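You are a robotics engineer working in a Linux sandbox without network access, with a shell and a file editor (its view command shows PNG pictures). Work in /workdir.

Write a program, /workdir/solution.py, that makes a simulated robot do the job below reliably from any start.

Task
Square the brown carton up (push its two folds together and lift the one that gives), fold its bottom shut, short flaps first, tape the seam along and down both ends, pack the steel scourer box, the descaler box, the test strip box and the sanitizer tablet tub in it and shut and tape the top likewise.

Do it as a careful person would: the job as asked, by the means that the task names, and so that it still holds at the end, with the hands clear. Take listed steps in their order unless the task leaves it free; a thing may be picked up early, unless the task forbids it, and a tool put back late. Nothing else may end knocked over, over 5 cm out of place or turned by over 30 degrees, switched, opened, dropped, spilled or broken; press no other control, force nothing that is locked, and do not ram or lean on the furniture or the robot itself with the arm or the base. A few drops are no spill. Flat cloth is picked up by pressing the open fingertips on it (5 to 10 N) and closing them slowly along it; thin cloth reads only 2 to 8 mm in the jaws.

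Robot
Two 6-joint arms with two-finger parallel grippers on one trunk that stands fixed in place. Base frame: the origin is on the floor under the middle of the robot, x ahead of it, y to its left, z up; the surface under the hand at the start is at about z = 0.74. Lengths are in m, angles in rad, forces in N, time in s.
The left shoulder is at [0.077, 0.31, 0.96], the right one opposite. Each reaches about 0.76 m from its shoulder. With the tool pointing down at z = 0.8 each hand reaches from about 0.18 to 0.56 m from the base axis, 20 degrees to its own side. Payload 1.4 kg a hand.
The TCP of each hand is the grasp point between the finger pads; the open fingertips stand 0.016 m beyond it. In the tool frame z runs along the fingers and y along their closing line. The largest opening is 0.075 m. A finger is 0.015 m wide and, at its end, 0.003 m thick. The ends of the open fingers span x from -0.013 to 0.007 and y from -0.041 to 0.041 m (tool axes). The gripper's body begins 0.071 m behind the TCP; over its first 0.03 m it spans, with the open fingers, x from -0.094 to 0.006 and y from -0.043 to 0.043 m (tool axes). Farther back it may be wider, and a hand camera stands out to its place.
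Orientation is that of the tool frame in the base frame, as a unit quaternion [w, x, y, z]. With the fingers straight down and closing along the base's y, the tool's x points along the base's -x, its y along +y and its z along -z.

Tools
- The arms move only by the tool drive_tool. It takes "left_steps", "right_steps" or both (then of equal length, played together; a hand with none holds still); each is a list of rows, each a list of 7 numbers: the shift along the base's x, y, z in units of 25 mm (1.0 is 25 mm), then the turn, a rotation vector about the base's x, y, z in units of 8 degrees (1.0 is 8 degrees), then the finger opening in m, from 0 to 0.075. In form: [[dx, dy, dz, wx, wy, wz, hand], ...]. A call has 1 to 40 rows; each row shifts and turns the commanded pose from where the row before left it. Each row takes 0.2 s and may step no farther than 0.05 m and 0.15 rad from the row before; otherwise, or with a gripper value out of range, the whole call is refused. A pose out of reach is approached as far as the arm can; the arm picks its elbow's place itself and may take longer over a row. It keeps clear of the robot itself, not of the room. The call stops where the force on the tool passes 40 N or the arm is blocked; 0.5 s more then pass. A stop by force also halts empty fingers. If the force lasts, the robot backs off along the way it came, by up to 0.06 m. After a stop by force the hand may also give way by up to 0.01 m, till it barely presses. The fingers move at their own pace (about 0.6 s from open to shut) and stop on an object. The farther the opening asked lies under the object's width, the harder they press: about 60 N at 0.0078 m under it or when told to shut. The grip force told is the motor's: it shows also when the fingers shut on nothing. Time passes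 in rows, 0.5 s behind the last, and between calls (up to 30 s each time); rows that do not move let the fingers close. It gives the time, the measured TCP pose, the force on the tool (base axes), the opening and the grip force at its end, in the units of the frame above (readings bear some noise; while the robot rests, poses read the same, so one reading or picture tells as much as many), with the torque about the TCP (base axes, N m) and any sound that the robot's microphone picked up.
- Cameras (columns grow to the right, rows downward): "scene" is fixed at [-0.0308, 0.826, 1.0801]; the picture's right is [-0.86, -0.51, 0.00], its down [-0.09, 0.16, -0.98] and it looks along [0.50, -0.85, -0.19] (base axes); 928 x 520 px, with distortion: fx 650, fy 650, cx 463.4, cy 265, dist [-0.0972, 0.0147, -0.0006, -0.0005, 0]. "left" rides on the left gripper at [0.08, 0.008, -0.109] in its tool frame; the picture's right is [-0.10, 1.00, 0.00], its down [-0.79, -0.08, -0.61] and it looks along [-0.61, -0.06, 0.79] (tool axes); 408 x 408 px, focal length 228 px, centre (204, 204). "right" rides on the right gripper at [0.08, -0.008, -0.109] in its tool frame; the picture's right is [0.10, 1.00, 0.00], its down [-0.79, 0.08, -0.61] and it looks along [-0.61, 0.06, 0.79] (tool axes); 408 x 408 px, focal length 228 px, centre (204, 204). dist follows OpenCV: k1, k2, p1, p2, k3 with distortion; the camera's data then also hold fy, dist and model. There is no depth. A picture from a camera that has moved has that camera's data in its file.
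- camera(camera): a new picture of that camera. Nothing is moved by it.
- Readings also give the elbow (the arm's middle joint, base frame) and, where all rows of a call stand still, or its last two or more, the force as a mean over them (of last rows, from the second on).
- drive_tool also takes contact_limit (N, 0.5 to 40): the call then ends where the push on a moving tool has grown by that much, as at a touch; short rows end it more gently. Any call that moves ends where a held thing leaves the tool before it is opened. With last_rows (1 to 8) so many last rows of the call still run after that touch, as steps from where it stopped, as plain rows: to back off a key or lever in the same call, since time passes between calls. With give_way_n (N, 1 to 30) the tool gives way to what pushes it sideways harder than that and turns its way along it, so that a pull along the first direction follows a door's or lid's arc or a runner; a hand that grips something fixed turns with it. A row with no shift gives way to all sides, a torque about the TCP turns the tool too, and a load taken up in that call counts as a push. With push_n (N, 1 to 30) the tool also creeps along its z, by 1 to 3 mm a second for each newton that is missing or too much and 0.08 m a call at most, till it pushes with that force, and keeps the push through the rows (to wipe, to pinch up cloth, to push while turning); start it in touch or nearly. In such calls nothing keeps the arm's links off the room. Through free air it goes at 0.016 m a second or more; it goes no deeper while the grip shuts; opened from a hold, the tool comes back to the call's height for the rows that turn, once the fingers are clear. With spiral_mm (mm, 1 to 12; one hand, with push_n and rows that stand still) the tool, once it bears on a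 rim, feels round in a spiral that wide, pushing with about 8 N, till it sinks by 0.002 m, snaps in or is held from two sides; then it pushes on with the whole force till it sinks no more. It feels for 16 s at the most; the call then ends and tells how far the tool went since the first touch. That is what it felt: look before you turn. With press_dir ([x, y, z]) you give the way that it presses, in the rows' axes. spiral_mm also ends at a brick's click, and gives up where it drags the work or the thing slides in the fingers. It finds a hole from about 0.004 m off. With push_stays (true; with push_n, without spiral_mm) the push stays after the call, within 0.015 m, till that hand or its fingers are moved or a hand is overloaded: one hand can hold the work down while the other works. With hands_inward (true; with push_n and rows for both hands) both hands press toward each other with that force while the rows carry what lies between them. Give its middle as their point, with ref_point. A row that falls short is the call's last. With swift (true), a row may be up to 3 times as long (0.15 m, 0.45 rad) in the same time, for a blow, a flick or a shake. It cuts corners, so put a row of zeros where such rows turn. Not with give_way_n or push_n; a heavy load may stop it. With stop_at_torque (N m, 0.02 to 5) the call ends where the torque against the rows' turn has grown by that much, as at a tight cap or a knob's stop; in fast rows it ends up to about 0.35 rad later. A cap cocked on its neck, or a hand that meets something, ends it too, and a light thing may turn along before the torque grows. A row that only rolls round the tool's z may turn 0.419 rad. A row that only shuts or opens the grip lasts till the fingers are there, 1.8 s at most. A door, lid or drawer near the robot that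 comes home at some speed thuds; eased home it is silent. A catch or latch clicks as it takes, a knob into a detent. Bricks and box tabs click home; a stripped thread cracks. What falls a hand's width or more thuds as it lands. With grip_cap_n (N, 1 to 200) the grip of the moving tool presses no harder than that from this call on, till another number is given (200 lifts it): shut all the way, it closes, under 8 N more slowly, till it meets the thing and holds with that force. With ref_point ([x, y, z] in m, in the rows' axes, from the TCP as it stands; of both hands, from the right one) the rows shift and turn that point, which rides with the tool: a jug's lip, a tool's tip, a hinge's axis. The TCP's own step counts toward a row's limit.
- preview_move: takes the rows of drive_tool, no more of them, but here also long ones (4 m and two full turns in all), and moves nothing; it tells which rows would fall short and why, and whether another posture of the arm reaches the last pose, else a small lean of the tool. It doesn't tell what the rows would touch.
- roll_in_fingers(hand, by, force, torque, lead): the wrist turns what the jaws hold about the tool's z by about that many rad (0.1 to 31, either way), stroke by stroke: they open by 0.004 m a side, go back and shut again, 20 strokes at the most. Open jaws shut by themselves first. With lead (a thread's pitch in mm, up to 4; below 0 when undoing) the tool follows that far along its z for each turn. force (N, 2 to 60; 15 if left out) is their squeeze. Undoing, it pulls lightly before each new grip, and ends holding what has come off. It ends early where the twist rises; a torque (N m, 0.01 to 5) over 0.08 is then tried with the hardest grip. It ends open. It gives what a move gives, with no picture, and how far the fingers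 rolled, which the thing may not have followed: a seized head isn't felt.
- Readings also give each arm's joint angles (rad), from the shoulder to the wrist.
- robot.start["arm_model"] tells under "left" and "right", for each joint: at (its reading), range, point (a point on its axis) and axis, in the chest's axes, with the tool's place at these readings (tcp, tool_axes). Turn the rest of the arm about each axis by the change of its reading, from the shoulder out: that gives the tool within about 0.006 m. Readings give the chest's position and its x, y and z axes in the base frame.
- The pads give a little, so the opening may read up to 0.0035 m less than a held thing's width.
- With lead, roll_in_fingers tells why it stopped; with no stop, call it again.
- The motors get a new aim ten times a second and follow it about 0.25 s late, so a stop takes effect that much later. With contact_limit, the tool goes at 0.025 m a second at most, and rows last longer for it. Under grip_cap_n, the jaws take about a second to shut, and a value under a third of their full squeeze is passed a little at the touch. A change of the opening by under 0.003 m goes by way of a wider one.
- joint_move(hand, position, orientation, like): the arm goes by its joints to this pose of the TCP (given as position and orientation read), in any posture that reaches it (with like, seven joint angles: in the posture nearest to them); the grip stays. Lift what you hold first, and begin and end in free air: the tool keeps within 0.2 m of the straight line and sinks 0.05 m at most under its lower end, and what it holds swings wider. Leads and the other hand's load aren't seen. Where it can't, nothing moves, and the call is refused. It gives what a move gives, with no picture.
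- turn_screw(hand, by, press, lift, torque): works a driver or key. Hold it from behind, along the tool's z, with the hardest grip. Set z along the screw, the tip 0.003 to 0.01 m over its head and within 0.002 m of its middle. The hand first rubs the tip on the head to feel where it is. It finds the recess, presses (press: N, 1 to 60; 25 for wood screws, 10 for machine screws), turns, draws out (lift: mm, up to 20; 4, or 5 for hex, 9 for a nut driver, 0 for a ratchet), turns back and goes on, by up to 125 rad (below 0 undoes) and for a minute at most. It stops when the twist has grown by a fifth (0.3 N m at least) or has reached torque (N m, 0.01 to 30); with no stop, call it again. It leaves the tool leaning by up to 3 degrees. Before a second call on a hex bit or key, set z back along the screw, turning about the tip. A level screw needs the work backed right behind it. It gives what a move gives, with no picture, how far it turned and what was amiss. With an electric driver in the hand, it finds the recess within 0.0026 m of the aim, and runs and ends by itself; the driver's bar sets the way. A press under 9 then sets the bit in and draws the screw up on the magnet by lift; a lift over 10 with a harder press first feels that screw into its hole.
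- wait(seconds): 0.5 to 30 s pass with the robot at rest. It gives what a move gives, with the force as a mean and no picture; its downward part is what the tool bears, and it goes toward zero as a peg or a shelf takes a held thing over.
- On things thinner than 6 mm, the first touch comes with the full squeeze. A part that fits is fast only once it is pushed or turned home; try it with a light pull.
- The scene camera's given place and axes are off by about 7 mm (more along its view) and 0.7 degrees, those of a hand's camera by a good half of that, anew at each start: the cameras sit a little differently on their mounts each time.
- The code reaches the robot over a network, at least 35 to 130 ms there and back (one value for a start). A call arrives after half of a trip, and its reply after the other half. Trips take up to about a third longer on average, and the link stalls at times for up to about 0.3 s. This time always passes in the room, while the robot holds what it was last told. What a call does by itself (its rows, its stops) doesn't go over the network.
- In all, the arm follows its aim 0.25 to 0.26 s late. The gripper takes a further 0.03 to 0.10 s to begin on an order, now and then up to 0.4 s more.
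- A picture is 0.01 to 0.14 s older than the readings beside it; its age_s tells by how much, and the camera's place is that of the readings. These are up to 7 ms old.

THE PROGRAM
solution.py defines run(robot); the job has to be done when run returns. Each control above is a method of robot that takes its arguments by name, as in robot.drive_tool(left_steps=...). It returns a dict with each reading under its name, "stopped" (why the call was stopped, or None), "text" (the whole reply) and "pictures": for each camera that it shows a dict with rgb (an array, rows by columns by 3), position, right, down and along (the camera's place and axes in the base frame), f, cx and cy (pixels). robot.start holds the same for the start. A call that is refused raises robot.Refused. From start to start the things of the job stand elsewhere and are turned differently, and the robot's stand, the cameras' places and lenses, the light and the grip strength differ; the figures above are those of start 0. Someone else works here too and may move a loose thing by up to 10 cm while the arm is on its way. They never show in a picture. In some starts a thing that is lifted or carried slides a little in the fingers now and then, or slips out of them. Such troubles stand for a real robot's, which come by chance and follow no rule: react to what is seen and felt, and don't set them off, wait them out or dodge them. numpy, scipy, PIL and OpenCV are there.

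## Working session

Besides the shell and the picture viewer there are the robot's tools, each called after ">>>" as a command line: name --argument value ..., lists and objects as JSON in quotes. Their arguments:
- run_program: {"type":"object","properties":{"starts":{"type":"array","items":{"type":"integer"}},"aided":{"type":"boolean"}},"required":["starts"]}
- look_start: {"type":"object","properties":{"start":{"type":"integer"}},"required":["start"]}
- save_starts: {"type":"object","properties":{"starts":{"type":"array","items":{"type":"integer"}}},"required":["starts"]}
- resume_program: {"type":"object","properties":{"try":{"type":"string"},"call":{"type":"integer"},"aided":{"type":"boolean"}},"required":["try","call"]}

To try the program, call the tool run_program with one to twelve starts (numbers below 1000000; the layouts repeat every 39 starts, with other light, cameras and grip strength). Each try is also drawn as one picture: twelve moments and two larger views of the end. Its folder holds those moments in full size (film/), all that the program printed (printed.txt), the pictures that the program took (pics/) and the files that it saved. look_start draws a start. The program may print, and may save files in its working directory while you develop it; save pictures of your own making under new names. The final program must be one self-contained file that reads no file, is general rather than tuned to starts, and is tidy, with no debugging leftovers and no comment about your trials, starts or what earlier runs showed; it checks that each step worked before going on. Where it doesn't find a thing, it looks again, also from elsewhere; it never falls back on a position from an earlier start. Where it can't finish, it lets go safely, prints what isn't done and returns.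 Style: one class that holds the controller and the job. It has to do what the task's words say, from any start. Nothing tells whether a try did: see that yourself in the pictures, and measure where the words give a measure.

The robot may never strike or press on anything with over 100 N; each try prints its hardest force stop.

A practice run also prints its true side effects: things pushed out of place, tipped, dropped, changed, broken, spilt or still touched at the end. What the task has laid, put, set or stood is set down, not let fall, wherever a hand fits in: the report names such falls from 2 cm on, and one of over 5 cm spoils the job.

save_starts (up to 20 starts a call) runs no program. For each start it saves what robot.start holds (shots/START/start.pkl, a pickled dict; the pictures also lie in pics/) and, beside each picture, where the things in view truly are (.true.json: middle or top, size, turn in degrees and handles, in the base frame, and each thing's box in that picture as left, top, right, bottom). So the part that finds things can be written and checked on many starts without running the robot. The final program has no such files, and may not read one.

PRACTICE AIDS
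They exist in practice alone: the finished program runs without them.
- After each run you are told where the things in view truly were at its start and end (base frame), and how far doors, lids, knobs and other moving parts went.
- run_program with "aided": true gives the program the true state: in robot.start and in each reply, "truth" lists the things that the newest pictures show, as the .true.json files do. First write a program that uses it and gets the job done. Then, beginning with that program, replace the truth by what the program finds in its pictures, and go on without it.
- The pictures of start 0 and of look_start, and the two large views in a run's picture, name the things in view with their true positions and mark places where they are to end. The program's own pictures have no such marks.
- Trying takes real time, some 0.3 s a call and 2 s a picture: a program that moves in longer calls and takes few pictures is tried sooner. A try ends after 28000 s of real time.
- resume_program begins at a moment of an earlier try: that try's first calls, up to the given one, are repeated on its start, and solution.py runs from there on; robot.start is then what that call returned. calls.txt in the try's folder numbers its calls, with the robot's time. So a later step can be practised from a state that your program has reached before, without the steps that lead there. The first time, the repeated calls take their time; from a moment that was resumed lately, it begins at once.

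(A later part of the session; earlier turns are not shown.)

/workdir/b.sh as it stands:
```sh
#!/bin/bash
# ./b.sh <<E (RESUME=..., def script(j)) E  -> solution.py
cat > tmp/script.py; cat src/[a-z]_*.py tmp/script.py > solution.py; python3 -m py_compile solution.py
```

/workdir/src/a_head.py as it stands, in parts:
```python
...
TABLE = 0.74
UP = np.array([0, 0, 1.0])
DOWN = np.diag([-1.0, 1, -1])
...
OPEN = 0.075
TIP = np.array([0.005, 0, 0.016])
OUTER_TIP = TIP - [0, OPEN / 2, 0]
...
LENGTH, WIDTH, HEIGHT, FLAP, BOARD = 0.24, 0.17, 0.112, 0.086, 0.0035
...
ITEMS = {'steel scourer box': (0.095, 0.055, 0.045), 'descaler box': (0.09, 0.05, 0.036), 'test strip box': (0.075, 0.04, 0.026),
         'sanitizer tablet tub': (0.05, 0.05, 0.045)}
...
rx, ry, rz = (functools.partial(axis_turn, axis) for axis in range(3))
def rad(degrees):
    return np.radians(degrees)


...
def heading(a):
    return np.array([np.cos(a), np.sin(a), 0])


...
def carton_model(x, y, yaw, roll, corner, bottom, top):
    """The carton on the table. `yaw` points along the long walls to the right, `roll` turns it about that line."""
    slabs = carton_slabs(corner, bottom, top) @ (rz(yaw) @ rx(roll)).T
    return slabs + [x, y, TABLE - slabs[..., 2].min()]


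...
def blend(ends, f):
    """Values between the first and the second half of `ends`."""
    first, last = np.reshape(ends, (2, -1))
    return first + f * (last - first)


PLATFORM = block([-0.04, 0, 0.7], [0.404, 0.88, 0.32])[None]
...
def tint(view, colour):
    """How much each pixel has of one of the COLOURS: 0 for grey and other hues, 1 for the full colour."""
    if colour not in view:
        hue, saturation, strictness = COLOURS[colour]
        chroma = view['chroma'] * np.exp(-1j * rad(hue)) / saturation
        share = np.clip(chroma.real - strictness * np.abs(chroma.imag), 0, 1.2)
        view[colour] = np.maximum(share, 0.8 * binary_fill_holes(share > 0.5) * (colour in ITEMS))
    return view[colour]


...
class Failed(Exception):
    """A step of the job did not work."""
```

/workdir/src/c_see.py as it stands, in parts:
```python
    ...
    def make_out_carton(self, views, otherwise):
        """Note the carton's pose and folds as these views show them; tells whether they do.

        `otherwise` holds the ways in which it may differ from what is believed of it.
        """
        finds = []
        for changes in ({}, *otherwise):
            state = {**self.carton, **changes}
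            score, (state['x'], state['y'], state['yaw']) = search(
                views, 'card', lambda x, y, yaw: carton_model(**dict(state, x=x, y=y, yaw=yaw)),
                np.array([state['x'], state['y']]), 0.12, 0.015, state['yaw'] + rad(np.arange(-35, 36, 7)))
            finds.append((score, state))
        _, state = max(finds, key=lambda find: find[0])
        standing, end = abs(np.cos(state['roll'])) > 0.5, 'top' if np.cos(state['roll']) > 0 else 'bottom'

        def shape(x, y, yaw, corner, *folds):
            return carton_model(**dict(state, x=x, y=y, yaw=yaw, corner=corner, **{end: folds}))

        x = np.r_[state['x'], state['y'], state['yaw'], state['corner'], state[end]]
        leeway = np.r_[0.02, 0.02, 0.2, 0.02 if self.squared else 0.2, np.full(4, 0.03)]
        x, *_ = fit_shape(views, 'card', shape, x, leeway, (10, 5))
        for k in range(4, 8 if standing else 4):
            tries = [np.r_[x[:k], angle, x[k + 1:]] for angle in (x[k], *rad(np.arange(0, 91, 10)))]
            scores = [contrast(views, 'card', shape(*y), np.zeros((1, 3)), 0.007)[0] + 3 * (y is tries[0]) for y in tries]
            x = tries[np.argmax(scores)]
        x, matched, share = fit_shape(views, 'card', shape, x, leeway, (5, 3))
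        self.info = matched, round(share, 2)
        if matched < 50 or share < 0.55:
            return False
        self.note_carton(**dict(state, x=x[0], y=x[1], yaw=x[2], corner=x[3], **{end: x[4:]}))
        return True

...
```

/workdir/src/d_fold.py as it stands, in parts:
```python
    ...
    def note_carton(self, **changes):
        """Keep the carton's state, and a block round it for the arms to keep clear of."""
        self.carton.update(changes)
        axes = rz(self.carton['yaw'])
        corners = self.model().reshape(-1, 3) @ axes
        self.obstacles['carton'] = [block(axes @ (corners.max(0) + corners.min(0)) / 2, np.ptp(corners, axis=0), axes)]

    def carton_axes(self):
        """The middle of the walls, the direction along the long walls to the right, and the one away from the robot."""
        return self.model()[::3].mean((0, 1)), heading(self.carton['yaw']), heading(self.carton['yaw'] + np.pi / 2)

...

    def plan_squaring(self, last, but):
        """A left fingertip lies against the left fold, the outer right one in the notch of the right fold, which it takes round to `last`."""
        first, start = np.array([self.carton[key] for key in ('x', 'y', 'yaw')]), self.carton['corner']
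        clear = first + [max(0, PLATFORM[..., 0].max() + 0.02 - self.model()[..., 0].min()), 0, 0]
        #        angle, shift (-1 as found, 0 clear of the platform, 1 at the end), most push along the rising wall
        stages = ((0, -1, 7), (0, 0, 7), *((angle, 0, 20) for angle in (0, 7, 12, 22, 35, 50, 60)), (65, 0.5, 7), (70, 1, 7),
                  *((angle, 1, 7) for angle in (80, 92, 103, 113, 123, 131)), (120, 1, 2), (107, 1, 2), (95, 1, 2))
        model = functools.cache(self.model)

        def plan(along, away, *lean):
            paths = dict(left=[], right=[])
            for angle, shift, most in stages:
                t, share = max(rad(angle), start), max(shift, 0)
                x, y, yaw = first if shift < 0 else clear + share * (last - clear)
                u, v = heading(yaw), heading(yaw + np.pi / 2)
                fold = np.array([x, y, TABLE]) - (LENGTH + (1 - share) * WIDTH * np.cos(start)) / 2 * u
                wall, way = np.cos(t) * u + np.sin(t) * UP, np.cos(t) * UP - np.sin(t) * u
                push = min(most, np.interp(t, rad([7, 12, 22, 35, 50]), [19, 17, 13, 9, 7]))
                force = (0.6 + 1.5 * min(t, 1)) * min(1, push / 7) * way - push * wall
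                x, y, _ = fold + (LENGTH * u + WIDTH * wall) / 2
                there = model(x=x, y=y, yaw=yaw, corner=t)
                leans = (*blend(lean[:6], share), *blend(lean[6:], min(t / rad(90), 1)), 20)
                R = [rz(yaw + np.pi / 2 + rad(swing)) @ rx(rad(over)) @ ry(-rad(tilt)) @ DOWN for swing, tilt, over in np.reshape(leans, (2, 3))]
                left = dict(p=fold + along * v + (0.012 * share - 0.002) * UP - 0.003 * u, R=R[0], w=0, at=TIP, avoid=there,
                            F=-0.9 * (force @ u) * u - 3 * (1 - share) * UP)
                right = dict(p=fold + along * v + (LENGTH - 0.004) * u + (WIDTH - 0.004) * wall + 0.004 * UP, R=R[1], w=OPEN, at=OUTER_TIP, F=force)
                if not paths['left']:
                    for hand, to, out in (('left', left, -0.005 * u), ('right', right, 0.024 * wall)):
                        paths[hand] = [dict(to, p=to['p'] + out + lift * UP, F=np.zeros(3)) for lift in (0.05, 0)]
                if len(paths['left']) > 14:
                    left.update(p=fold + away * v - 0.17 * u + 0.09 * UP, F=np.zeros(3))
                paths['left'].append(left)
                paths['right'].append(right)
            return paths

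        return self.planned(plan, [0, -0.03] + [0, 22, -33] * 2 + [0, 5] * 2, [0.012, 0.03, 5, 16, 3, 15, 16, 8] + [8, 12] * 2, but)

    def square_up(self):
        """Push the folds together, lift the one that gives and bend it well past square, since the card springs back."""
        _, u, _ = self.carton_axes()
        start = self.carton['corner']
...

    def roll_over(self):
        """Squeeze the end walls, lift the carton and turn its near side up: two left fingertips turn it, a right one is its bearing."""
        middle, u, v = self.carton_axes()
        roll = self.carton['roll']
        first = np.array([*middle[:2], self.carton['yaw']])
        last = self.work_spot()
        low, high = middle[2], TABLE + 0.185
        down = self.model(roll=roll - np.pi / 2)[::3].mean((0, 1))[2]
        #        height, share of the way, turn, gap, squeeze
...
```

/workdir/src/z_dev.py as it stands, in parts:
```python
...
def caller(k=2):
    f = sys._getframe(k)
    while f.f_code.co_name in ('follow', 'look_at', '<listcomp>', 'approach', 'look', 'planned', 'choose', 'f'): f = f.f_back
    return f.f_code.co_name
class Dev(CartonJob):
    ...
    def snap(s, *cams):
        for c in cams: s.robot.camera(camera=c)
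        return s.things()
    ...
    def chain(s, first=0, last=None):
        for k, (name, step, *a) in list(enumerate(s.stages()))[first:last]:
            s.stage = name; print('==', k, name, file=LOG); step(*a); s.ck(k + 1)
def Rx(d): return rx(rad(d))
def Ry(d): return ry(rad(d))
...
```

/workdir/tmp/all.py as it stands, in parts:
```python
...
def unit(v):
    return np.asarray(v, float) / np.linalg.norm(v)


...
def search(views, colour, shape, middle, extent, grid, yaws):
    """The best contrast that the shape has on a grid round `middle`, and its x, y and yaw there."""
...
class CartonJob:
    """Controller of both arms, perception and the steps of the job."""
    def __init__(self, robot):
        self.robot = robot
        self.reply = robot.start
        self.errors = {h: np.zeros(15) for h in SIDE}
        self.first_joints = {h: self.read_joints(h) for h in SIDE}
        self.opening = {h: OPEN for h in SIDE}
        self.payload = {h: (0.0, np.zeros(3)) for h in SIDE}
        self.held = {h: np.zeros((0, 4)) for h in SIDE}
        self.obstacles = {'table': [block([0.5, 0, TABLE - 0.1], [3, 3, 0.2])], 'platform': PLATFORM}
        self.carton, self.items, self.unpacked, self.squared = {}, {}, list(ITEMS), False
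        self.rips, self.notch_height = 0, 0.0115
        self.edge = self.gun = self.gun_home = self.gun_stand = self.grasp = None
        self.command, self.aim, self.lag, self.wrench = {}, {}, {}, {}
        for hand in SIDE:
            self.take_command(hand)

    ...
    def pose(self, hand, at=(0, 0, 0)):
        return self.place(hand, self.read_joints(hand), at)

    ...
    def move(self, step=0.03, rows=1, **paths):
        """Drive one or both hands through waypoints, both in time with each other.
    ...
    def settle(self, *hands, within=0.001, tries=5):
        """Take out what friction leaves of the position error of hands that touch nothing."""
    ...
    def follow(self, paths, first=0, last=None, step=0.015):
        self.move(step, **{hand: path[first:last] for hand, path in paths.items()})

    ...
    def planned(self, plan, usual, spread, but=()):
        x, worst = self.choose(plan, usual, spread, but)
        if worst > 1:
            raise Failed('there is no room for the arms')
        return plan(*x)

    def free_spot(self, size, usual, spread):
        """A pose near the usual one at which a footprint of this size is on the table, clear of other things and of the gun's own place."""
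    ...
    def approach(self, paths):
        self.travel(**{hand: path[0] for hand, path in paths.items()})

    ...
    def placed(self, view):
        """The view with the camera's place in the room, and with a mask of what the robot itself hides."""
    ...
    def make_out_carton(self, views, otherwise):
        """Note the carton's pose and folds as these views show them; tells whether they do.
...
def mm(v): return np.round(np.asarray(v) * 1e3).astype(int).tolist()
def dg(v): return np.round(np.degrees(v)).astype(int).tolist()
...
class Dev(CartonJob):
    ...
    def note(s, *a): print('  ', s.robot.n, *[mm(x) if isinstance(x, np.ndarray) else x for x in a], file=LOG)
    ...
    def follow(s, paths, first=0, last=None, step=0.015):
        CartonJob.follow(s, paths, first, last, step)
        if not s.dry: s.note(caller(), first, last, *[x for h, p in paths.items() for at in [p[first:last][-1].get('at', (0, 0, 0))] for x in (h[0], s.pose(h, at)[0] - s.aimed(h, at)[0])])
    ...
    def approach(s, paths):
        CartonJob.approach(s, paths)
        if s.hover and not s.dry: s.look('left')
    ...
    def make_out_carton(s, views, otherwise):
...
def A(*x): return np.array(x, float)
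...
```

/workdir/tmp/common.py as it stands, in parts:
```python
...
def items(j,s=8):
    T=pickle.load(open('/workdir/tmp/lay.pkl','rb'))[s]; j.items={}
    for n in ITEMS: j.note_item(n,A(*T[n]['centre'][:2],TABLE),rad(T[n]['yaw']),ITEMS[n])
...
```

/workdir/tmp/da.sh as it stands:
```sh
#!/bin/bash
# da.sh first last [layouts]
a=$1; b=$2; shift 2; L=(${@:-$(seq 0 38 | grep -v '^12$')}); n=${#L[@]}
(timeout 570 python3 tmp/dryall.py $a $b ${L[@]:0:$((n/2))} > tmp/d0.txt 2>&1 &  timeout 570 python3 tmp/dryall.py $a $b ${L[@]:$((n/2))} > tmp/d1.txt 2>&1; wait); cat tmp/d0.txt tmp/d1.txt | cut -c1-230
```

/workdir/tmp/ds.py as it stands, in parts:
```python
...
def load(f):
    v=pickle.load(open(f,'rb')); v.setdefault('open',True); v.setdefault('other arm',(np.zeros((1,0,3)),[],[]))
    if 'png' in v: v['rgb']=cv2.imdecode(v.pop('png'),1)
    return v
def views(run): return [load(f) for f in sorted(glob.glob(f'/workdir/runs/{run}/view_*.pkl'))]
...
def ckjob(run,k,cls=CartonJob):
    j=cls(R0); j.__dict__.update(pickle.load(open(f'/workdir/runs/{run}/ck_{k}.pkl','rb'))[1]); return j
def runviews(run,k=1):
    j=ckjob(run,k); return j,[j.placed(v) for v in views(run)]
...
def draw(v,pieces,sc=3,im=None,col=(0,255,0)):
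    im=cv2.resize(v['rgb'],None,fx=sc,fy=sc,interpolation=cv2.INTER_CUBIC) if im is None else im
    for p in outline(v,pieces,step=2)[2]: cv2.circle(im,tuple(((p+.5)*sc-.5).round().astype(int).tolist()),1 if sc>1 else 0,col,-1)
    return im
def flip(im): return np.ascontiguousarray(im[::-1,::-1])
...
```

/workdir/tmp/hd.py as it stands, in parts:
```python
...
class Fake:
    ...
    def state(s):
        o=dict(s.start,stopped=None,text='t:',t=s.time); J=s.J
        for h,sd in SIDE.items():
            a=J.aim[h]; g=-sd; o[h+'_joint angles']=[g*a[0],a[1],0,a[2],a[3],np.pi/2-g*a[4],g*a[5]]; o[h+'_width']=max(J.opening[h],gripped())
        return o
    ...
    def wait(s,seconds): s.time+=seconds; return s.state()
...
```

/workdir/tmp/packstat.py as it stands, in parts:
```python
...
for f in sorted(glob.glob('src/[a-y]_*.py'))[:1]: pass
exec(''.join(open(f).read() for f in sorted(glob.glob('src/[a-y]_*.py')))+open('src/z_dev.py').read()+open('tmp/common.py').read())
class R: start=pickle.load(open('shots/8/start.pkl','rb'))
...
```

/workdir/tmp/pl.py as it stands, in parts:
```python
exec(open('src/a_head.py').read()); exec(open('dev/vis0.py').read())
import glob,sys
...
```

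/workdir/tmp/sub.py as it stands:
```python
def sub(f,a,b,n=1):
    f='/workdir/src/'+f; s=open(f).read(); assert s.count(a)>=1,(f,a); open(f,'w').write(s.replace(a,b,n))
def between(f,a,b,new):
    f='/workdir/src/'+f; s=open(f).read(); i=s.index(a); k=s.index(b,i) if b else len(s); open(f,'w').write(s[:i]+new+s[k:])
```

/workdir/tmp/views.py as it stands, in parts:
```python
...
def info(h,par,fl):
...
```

```bash
cd /workdir && cat > tmp/e1.py <<'E'
exec(open('tmp/sub.py').read())
sub('a_head.py',"""        share = np.clip(chroma.real - strictness * np.abs(chroma.imag), 0, 1.2)
""","""        tiles = 2 * np.maximum(tint(view, 'floor') - 0.35, 0) if colour == 'card' else 0
        share = np.clip(chroma.real - strictness * np.abs(chroma.imag) - tiles, 0, 1.2)
""")
sub('a_head.py','self.rips, self.notch_height = 0, 0.0115','self.rips, self.notch_height = 0, 0.015')
between('d_fold.py','    def plan_squaring(','    def roll_over(','''    def plan_squaring(self, last, but):
        """A left fingertip lies against the left fold, the outer right one in the notch of the right fold, which it takes round to `last`.

        The left fingertip stands on the table only while it stays in its place: pushed along the table, it would jam.
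        """
        first, start = np.array([self.carton[key] for key in ('x', 'y', 'yaw')]), max(self.carton['corner'], rad(2))
        clear = first + [max(0, PLATFORM[..., 0].max() + 0.02 - self.model()[..., 0].min()), 0, 0]
        #        angle, shift (-1 as found, 0 clear of the platform, 1 at the end), most push along the rising wall, height on the left
        stages = ((0, -1, 6, 0), (0, -1, 5, 0.003), (0, 0, 5, 0.003), (0, 0, 6, 0), *((angle, 0, 20, 0) for angle in (0, 7, 12, 22, 35, 50, 58)),
                  (63, 0, 7, 0.014), (67, 0.5, 7, 0.014), *((angle, 1, 7, 0.014) for angle in (72, 80, 92, 103, 113, 123, 131)),
                  *((angle, 1, 2, 0) for angle in (120, 107, 95)))
        model = functools.cache(self.model)

        def plan(along, away, *lean):
            paths = dict(left=[], right=[])
            for angle, shift, most, height in stages:
                t, share = max(rad(angle), start), max(shift, 0)
                x, y, yaw = first if shift < 0 else clear + share * (last - clear)
                u, v = heading(yaw), heading(yaw + np.pi / 2)
                fold = np.array([x, y, TABLE]) - (LENGTH + (1 - share) * WIDTH * np.cos(start)) / 2 * u
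                wall, way = np.cos(t) * u + np.sin(t) * UP, np.cos(t) * UP - np.sin(t) * u
                push = min(most, np.interp(t, rad([7, 12, 22, 35, 50]), [19, 17, 13, 9, 7]))
                force = (0.6 + 1.5 * min(t, 1)) * min(1, push / 7) * way - push * wall
                x, y, _ = fold + (LENGTH * u + WIDTH * wall) / 2
                there = model(x=x, y=y, yaw=yaw, corner=t)
                leans = (*blend(lean[:6], share), *blend(lean[6:], min(t / rad(90), 1)), 20)
                R = [rz(yaw + np.pi / 2 + rad(swing)) @ rx(rad(over)) @ ry(-rad(tilt)) @ DOWN for swing, tilt, over in np.reshape(leans, (2, 3))]
                left = dict(p=fold + along * v + (height or -0.002) * UP - 0.003 * u, R=R[0], w=0, at=TIP, avoid=there,
                            F=-0.9 * (force @ u) * u - 3 * (height == 0) * UP)
                right = dict(p=fold + along * v + (LENGTH - 0.004) * u + (WIDTH - 0.004) * wall + 0.004 * UP, R=R[1], w=OPEN, at=OUTER_TIP, F=force)
                if not paths['left']:
                    for hand, to, out in (('left', left, -0.006 * u), ('right', right, 0.024 * wall)):
                        paths[hand] = [dict(to, p=to['p'] + out + lift * UP, F=np.zeros(3)) for lift in (0.05, 0)]
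                if angle > 92:
                    left.update(p=fold + away * v - 0.17 * u + 0.09 * UP, F=np.zeros(3))
                paths['left'].append(left)
                paths['right'].append(right)
            return paths

        return self.planned(plan, [0, -0.03] + [0, 22, -33] * 2 + [0, 5] * 2, [0.012, 0.03, 5, 16, 3, 15, 16, 8] + [8, 12] * 2, but)

    def seat_fingertips(self, paths, k, wall, table):
        """Push the folds lightly together as at waypoint k, and shift the paths to where they are felt; tells whether they are."""
        notch = paths['right'][k]['p'] * 1
        if self.carton['corner'] < rad(4):
            notch[2] = table + self.notch_height
        self.move(0.005, right=dict(p=notch + 0.012 * wall, at=OUTER_TIP))
        self.settle('right', within=0.0007)
        self.move(0.004, right=dict(p=notch - 0.008 * wall, at=OUTER_TIP))
        self.move(left=dict(F=paths['left'][k]['F'] * [0.7, 0.7, 1], at=TIP), right=dict(F=-6 * wall, at=OUTER_TIP))
        found = {hand: self.pose(hand, path[k]['at'])[0] - path[k]['p'] for hand, path in paths.items()}
        found['left'][2] -= 0.002
        self.note('found', found['left'], found['right'], 'h', A(self.notch_height, self.pose('right', OUTER_TIP)[0][2] - table))
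        if (found['right'] - found['left']) @ wall < -0.013:
            return False
        for hand, path in paths.items():
            for to in path:
                to['p'] = to['p'] + found[hand]
        return True

    def square_up(self):
        """Push the folds together, lift the one that gives and bend it well past square, since the card springs back."""
        _, u, _ = self.carton_axes()
        wall = np.cos(self.carton['corner']) * u + np.sin(self.carton['corner']) * UP
        last = self.free_spot((0.27, 0.29), np.array([self.carton[key] for key in ('x', 'y', 'yaw')]), np.array([0.03, 0.05, 0.2]))
        try:
            paths = self.plan_squaring(last, ['carton'])
        except Failed:
            paths = self.plan_squaring(last, ['carton', *ITEMS])
        self.approach(paths)
        self.follow(paths, 1, 2, step=0.008)
        self.move(left=dict(F=-3 * UP, at=TIP))
        if self.carton['corner'] < rad(4):
            self.move(0.005, right=dict(p=np.r_[paths['right'][1]['p'][:2], TABLE - 0.006], at=OUTER_TIP))
        table = self.pose('right', OUTER_TIP)[0][2]
        k = 2 if paths['left'][5]['p'][0] - paths['left'][2]['p'][0] > 0.003 else 5
        for _ in range(5):
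            if self.seat_fingertips(paths, k, wall, table):
                self.follow(paths, k + 1, 8, step=0.005)
                self.follow(paths, 8, 11, step=0.008)
                span = [(read('right', OUTER_TIP)[0] - read('left', TIP)[0]) @ u for read in (self.pose, self.aimed)]
                self.note('span', A(span[0] - span[1]))
                if abs(span[0] - span[1]) < 0.012:
                    break
                self.follow({hand: path[9:4:-1] for hand, path in paths.items()}, step=0.01)
                k, self.notch_height = 5, self.notch_height + 0.0015 * np.sign(span[0] - span[1])
            else:
                self.notch_height -= 0.002
            self.move(0.008, left=dict(F=-3 * UP, at=TIP), right=dict(p=paths['right'][k]['p'] + 0.015 * wall, F=np.zeros(3), at=OUTER_TIP))
        else:
            raise Failed('the fold does not give')
        for first, end in ((11, 14), (14, 18), (18, 22)):
            self.follow(paths, first, end, step=0.01)
        self.reply = self.robot.wait(seconds=8)
        self.follow(paths, 22)
        self.move(0.008, right=dict(p=paths['right'][-1]['p'] + 0.015 * heading(last[2]) + 0.035 * UP, F=np.zeros(3), at=OUTER_TIP))
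        self.note_carton(x=last[0], y=last[1], yaw=last[2], corner=rad(88))

''')
E
cat tmp/sub.py; python3 tmp/e1.py; cat > tmp/t4.py <<'E'
exec(open('/workdir/tmp/ds.py').read())
for run in ('058_start29','058_start5','058_start8','058_start16','058_start13','057_start8'):
    j=ckjob(run,1); V=[v for v in views(run)]
    for f in sorted(glob.glob(f'/workdir/runs/{run}/true_*.pkl')):
        n=int(f[-8:-4]); T,c,(o,)=pickle.load(open(f,'rb')); W=[v for v in V if n-3<v['n']<n]
        for v in W: v.pop('gun',0)
        W=[j.placed(v) for v in W]; j.carton=dict(W[0]['carton']); j.squared=not any('corner' in x for x in o)
        ok=j.make_out_carton(W,o); g=j.carton
        print(f'{run[4:]} {n} {ok} {j.info[0]} {j.info[1]}',mm([g['x']-c['x'],g['y']-c['y']]),dg([g['yaw']-c['yaw'],g['corner']-c['corner']]),end=' | ')
    print()
E
python3 tmp/t4.py
```

```text
def sub(f,a,b,n=1):
    f='/workdir/src/'+f; s=open(f).read(); assert s.count(a)>=1,(f,a); open(f,'w').write(s.replace(a,b,n))
def between(f,a,b,new):
    f='/workdir/src/'+f; s=open(f).read(); i=s.index(a); k=s.index(b,i) if b else len(s); open(f,'w').write(s[:i]+new+s[k:])
start29 58 True 204 0.79 [1, 2] [0, 0] | start29 68 True 217 0.61 [0, 9] [0, -4] | start29 76 True 262 0.63 [4, 6] [-1, -1] | start29 80 True 237 0.73 [5, 4] [-1, 0] | start29 100 False 200 0.54 [-2, -3] [1, 3] | start29 104 True 209 0.56 [1, 1] [0, 2] | 
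start5 60 True 186 0.68 [1, -6] [-1, 0] | start5 70 False 143 0.42 [56, 11] [24, -5] | start5 74 True 264 0.61 [3, -4] [0, 0] | start5 82 True 290 0.68 [-1, -4] [-1, 0] | start5 101 True 198 0.57 [0, -3] [1, -3] | start5 126 False 40 0.15 [4, -137] [0, -1] | start5 129 False 128 0.52 [4, -137] [0, -1] | 
start8 62 False 105 0.33 [16, -16] [2, -12] | start8 66 False 97 0.32 [16, -16] [2, -12] | 
start16 61 True 227 0.73 [-2, 2] [0, -1] | start16 87 True 234 0.85 [-4, 4] [1, -1] | start16 113 False 93 0.23 [-2, -7] [-1, -7] | start16 117 False 54 0.16 [-2, -7] [-1, -7] | 
start13 69 True 206 0.72 [0, -1] [1, 0] | start13 95 True 193 0.66 [-2, 1] [0, -1] | start13 117 True 171 0.79 [-4, 0] [0, -2] | start13 121 True 223 0.84 [5, 1] [1, -2] | 
start8 63 True 254 0.81 [0, 0] [0, 0] | start8 74 True 231 0.8 [3, 2] [0, 0] | start8 83 True 264 0.75 [2, 0] [0, 0] | start8 104 True 278 0.86 [4, 1] [0, 1] | start8 130 True 157 0.99 [3, 2] [1, 1] | start8 156 True 294 0.81 [4, 1] [1, -1] | start8 163 True 358 0.89 [2, 0] [0, 0] | start8 170 True 325 0.82 [1, -1] [1, 0] | start8 188 True 157 0.99 [1, -1] [1, 0] | start8 214 True 285 0.81 [3, 1] [1, 0] | start8 225 True 268 0.81 [2, 0] [0, 0] | start8 232 True 272 0.79 [1, 0] [0, 0] | start8 239 True 261 0.78 [2, 0] [0, 0] | start8 246 True 247 0.76 [2, 1] [-1, 0] | start8 253 True 270 0.81 [2, 1] [0, 0] | Traceback (most recent call last):
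  File "/workdir/tmp/e1.py", line 6, in <module>
    sub('a_head.py','self.rips, self.notch_height = 0, 0.0115','self.rips, self.notch_height = 0, 0.015')
    ~~~^^^^^^^^^^^^^^^^^^^^^^^^^^^^^^^^^^^^^^^^^^^^^^^^^^^^^^^^^^^^^^^^^^^^^^^^^^^^^^^^^^^^^^^^^^^^^^^^^^
  File "<string>", line 2, in sub
AssertionError: ('/workdir/src/a_head.py', 'self.rips, self.notch_height = 0, 0.0115')
```

```bash
cd /workdir && python3 - <<'E'
s=open('tmp/e1.py').read(); i=s.index("sub('a_head.py',\"\"\""); k=s.index("sub('a_head.py','self.rips")
s=s[:i]+s[k:].replace("'a_head.py'","'b_ctl.py'"); exec(s)
E
cat > tmp/t2.py <<'E'
exec(open('/workdir/tmp/ds.py').read())
j,V=runviews('058_start5',4)
ims=[]
for v in V:
    if v['n'] in (68,69,72,73):
        f=[f for f in sorted(glob.glob('/workdir/runs/058_start5/true_*.pkl')) if int(f[-8:-4])>v['n']][0]; T,c,_=pickle.load(open(f,'rb')); c['roll']=-np.pi
        ims.append(draw(v,carton_model(**c),1))
cv2.imwrite('/workdir/tmp/o.png',np.hstack([flip(i) for i in ims])[...,::-1])
E
python3 tmp/t2.py; tmp/da.sh 2 3 0 5 8 13 25 29 32 3 4 22
```

```text
0 Traceback (most recent call last):
  File "/workdir/tmp/dryall.py", line 17, in <module>
    j.chain(first,last); out='ok'
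    ~~~~~~~^^^^^^^^^^^^
  File "/workdir/tmp/all.py", line 1671, in chain
    s.stage = name; print('==', k, name, file=LOG); step(*a); s.ck(k + 1)
                                                    ~~~~^^^^
  File "/workdir/tmp/all.py", line 1493, in square
    self.attempt(self.square_up)
    ~~~~~~~~~~~~^^^^^^^^^^^^^^^^
  File "/workdir/tmp/dryall.py", line 6, in attempt
    def attempt(s,step,*a): step(*a); return True
                            ~~~~^^^^
  File "/workdir/tmp/all.py", line 1041, in square_up
    last = self.free_spot((0.27, 0.29), np.array([self.carton[key] for key in ('x', 'y', 'yaw')]), np.array([0.03, 0.05, 0.2]))
  File "/workdir/tmp/all.py", line 685, in free_spot
    home = gun_slabs(*self.gun_home)
TypeError: __main__.gun_slabs() argument after * must be an iterable, not NoneType
29 Traceback (most recent call last):
  File "/workdir/tmp/dryall.py", line 17, in <module>
    j.chain(first,last); out='ok'
    ~~~~~~~^^^^^^^^^^^^
  File "/workdir/tmp/all.py", line 1671, in chain
    s.stage = name; print('==', k, name, file=LOG); step(*a); s.ck(k + 1)
                                                    ~~~~^^^^
  File "/workdir/tmp/all.py", line 1493, in square
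    self.attempt(self.square_up)
    ~~~~~~~~~~~~^^^^^^^^^^^^^^^^
  File "/workdir/tmp/dryall.py", line 6, in attempt
    def attempt(s,step,*a): step(*a); return True
                            ~~~~^^^^
  File "/workdir/tmp/all.py", line 1041, in square_up
    last = self.free_spot((0.27, 0.29), np.array([self.carton[key] for key in ('x', 'y', 'yaw')]), np.array([0.03, 0.05, 0.2]))
  File "/workdir/tmp/all.py", line 685, in free_spot
    home = gun_slabs(*self.gun_home)
TypeError: __main__.gun_slabs() argument after * must be an iterable, not NoneType
```

View /workdir/tmp/o.png

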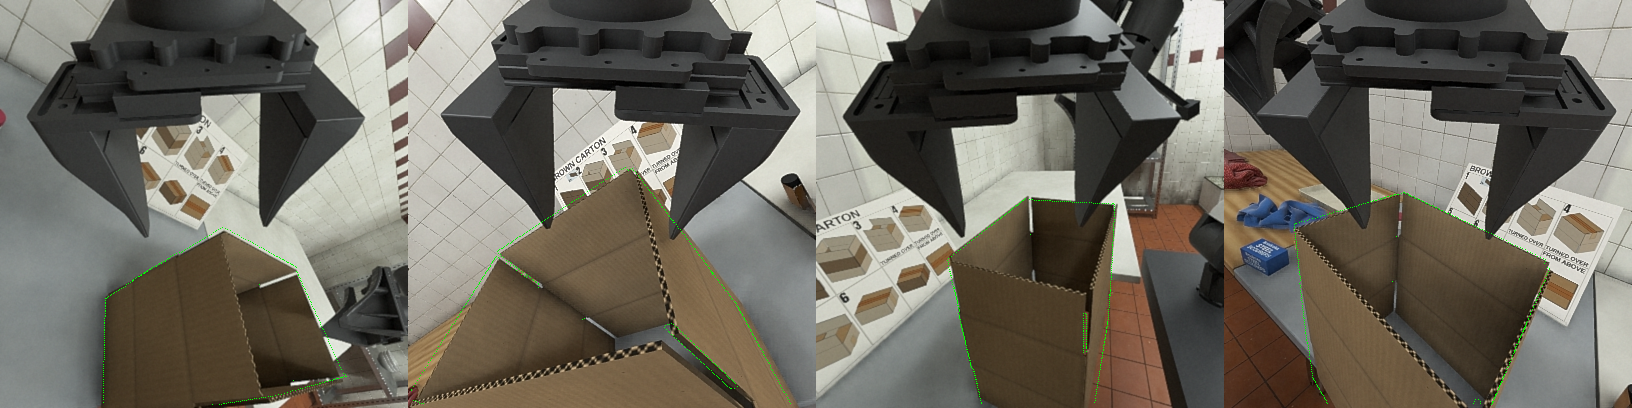

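```bash
cd /workdir && cat > tmp/e1.py <<'E'
exec(open('tmp/sub.py').read())
between('c_see.py',"""            score, (state['x'], state['y'], state['yaw']) = search(""","""            finds.append((score, state))""","""            for extent, grid, swing in ((0.12, 0.015, 35), (0.03, 0.0075, 14)):
                score, (state['x'], state['y'], state['yaw']) = search(
                    views, 'card', lambda x, y, yaw: carton_model(**dict(state, x=x, y=y, yaw=yaw)),
                    np.array([state['x'], state['y']]), extent, grid, state['yaw'] + rad(np.arange(-swing, swing + 1, 7)))
""")
sub('c_see.py','0.02 if self.squared else 0.2','0.04 if self.squared else 0.2')
sub('c_see.py','matched < 50 or share < 0.55','matched < 50 or share < 0.5')
sub('z_dev.py','def Rx(d)','''def which(j):
    p = j.robot.start['right_position']
    return min(range(39), key=lambda k: np.abs(np.subtract(pickle.load(open(f'/workdir/shots/{k}/start.pkl', 'rb'))['right_position'], p)).sum())
def Rx(d)''')
E
python3 tmp/e1.py; python3 tmp/t4.py | cut -c1-700; tmp/da.sh 1 3 0 5 8 13 25 29 32 3 4 22
./b.sh <<'E'
RESUME=None
class Dev(Dev):
    def follow(s,paths,first=0,last=None,step=.015):
        if caller()!='roll_over': return super().follow(paths,first,last,step)
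        for k in list(range(len(paths['left'])))[first:last]:
            CartonJob.follow(s,paths,k,k+1,step); T=s.snap('scene','left','right'); g=lambda n:A(*T[n]['centre']) if n in T else A(0,0,0)
            l,r=s.pose('left',TIP)[0],s.pose('right',TIP)[0]; u=unit(paths['right'][k]['p']-paths['left'][k]['p']); M=np.c_[u,np.cross(UP,u),UP]
            s.note('roll',k,'tip-wall l',(l-g('bc left wall'))@M,'r',(r-g('bc right wall'))@M,'e l',(l-paths['left'][k]['p'])@M,'r',(r-paths['right'][k]['p'])@M,'corner',[T[n]['now'] for n in ('bc left wall','bc right wall') if n in T][:1])
def script(j):
    j.notch_height={16:.0135,5:.015,32:.0165,29:.018,25:.0195}[which(j)]; j.chain(0,4)
E
```

```text
start29 58 True 205 0.79 [-1, 3] [1, 0] | start29 68 False 171 0.48 [61, 17] [27, -7] | start29 76 True 263 0.62 [4, 6] [-1, -1] | start29 80 True 216 0.68 [6, 5] [-1, -1] | start29 100 True 197 0.53 [4, 5] [-1, -1] | start29 104 True 206 0.56 [1, 1] [0, 2] | 
start5 60 True 186 0.68 [1, -6] [-1, 0] | start5 70 False 148 0.4 [56, 11] [24, -5] | start5 74 True 264 0.6 [3, -4] [0, 0] | start5 82 True 293 0.69 [-1, -4] [-1, 0] | start5 101 True 194 0.57 [0, 0] [1, -4] | start5 126 False 76 0.47 [4, -137] [0, -1] | start5 129 True 196 0.77 [1, -5] [-1, -1] | 
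start8 62 False 73 0.23 [16, -16] [2, -12] | start8 66 False 97 0.32 [16, -16] [2, -12] | 
start16 61 True 234 0.73 [-2, 2] [0, -1] | start16 87 True 230 0.85 [-4, 4] [1, -1] | start16 113 False 92 0.24 [-2, -7] [-1, -7] | start16 117 False 135 0.44 [-2, -7] [-1, -7] | 
start13 69 True 216 0.75 [-3, 5] [1, -1] | start13 95 True 193 0.66 [-2, 1] [0, -1] | start13 117 True 145 0.68 [-6, 8] [0, 0] | start13 121 True 219 0.83 [5, 1] [1, -2] | 
start8 63 True 248 0.81 [0, 0] [0, -1] | start8 74 True 223 0.77 [3, 2] [0, 0] | start8 83 True 263 0.73 [2, 0] [1, 0] | start8 104 True 276 0.85 [4, 1] [0, 1] | start8 130 True 157 0.99 [3, 2] [1, 0] | start8 156 True 297 0.8 [4, 2] [1, -1] | start8 163 True 356 0.89 [1, 0] [0, 0] | start8 170 True 323 0.82 [1, -1] [1, 0] | start8 188 True 155 0.97 [1, -1] [1, 0] | start8 214 True 284 0.81 [3, 1] [1, 0] | start8 225 True 275 0.81 [2, 0] [0, 0] | start8 232 True 272 0.79 [1, 0] [0, 0] | start8 239 True 264 0.78 [2, 0] [0, 0] | start8 246 True 248 0.75 [2, 1] [0, 0] | start8 253 True 274 0.82 [2, 1] [0, 0] | 
0 ok spot [491, -199] -90 1s sim 68
5 ok spot [462, -67] -111 1s sim 67
8 ok spot [390, -250] -90 1s sim 69
13 ok spot [376, -267] -74 1s sim 69
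25 ok spot [338, -87] -87 2s sim 77
29 ok spot [499, -219] -124 2s sim 67
32 ok spot [373, -234] -67 2s sim 74
3 ok spot [340, -250] -90 4s sim 69 | plan_squaring 1.2 l things [2, 4] 1.2; l platform [1, 37] 0.8
4 ok spot [358, -229] -77 5s sim 71 | plan_squaring 2.0 l platform [1, 37] 2.0; l things [1, 6] 1.7
22 ok spot [332, -156] -90 7s sim 78 | plan_squaring 1.1 l platform [1, 37] 1.1; l things [5, 10] 0.5
```

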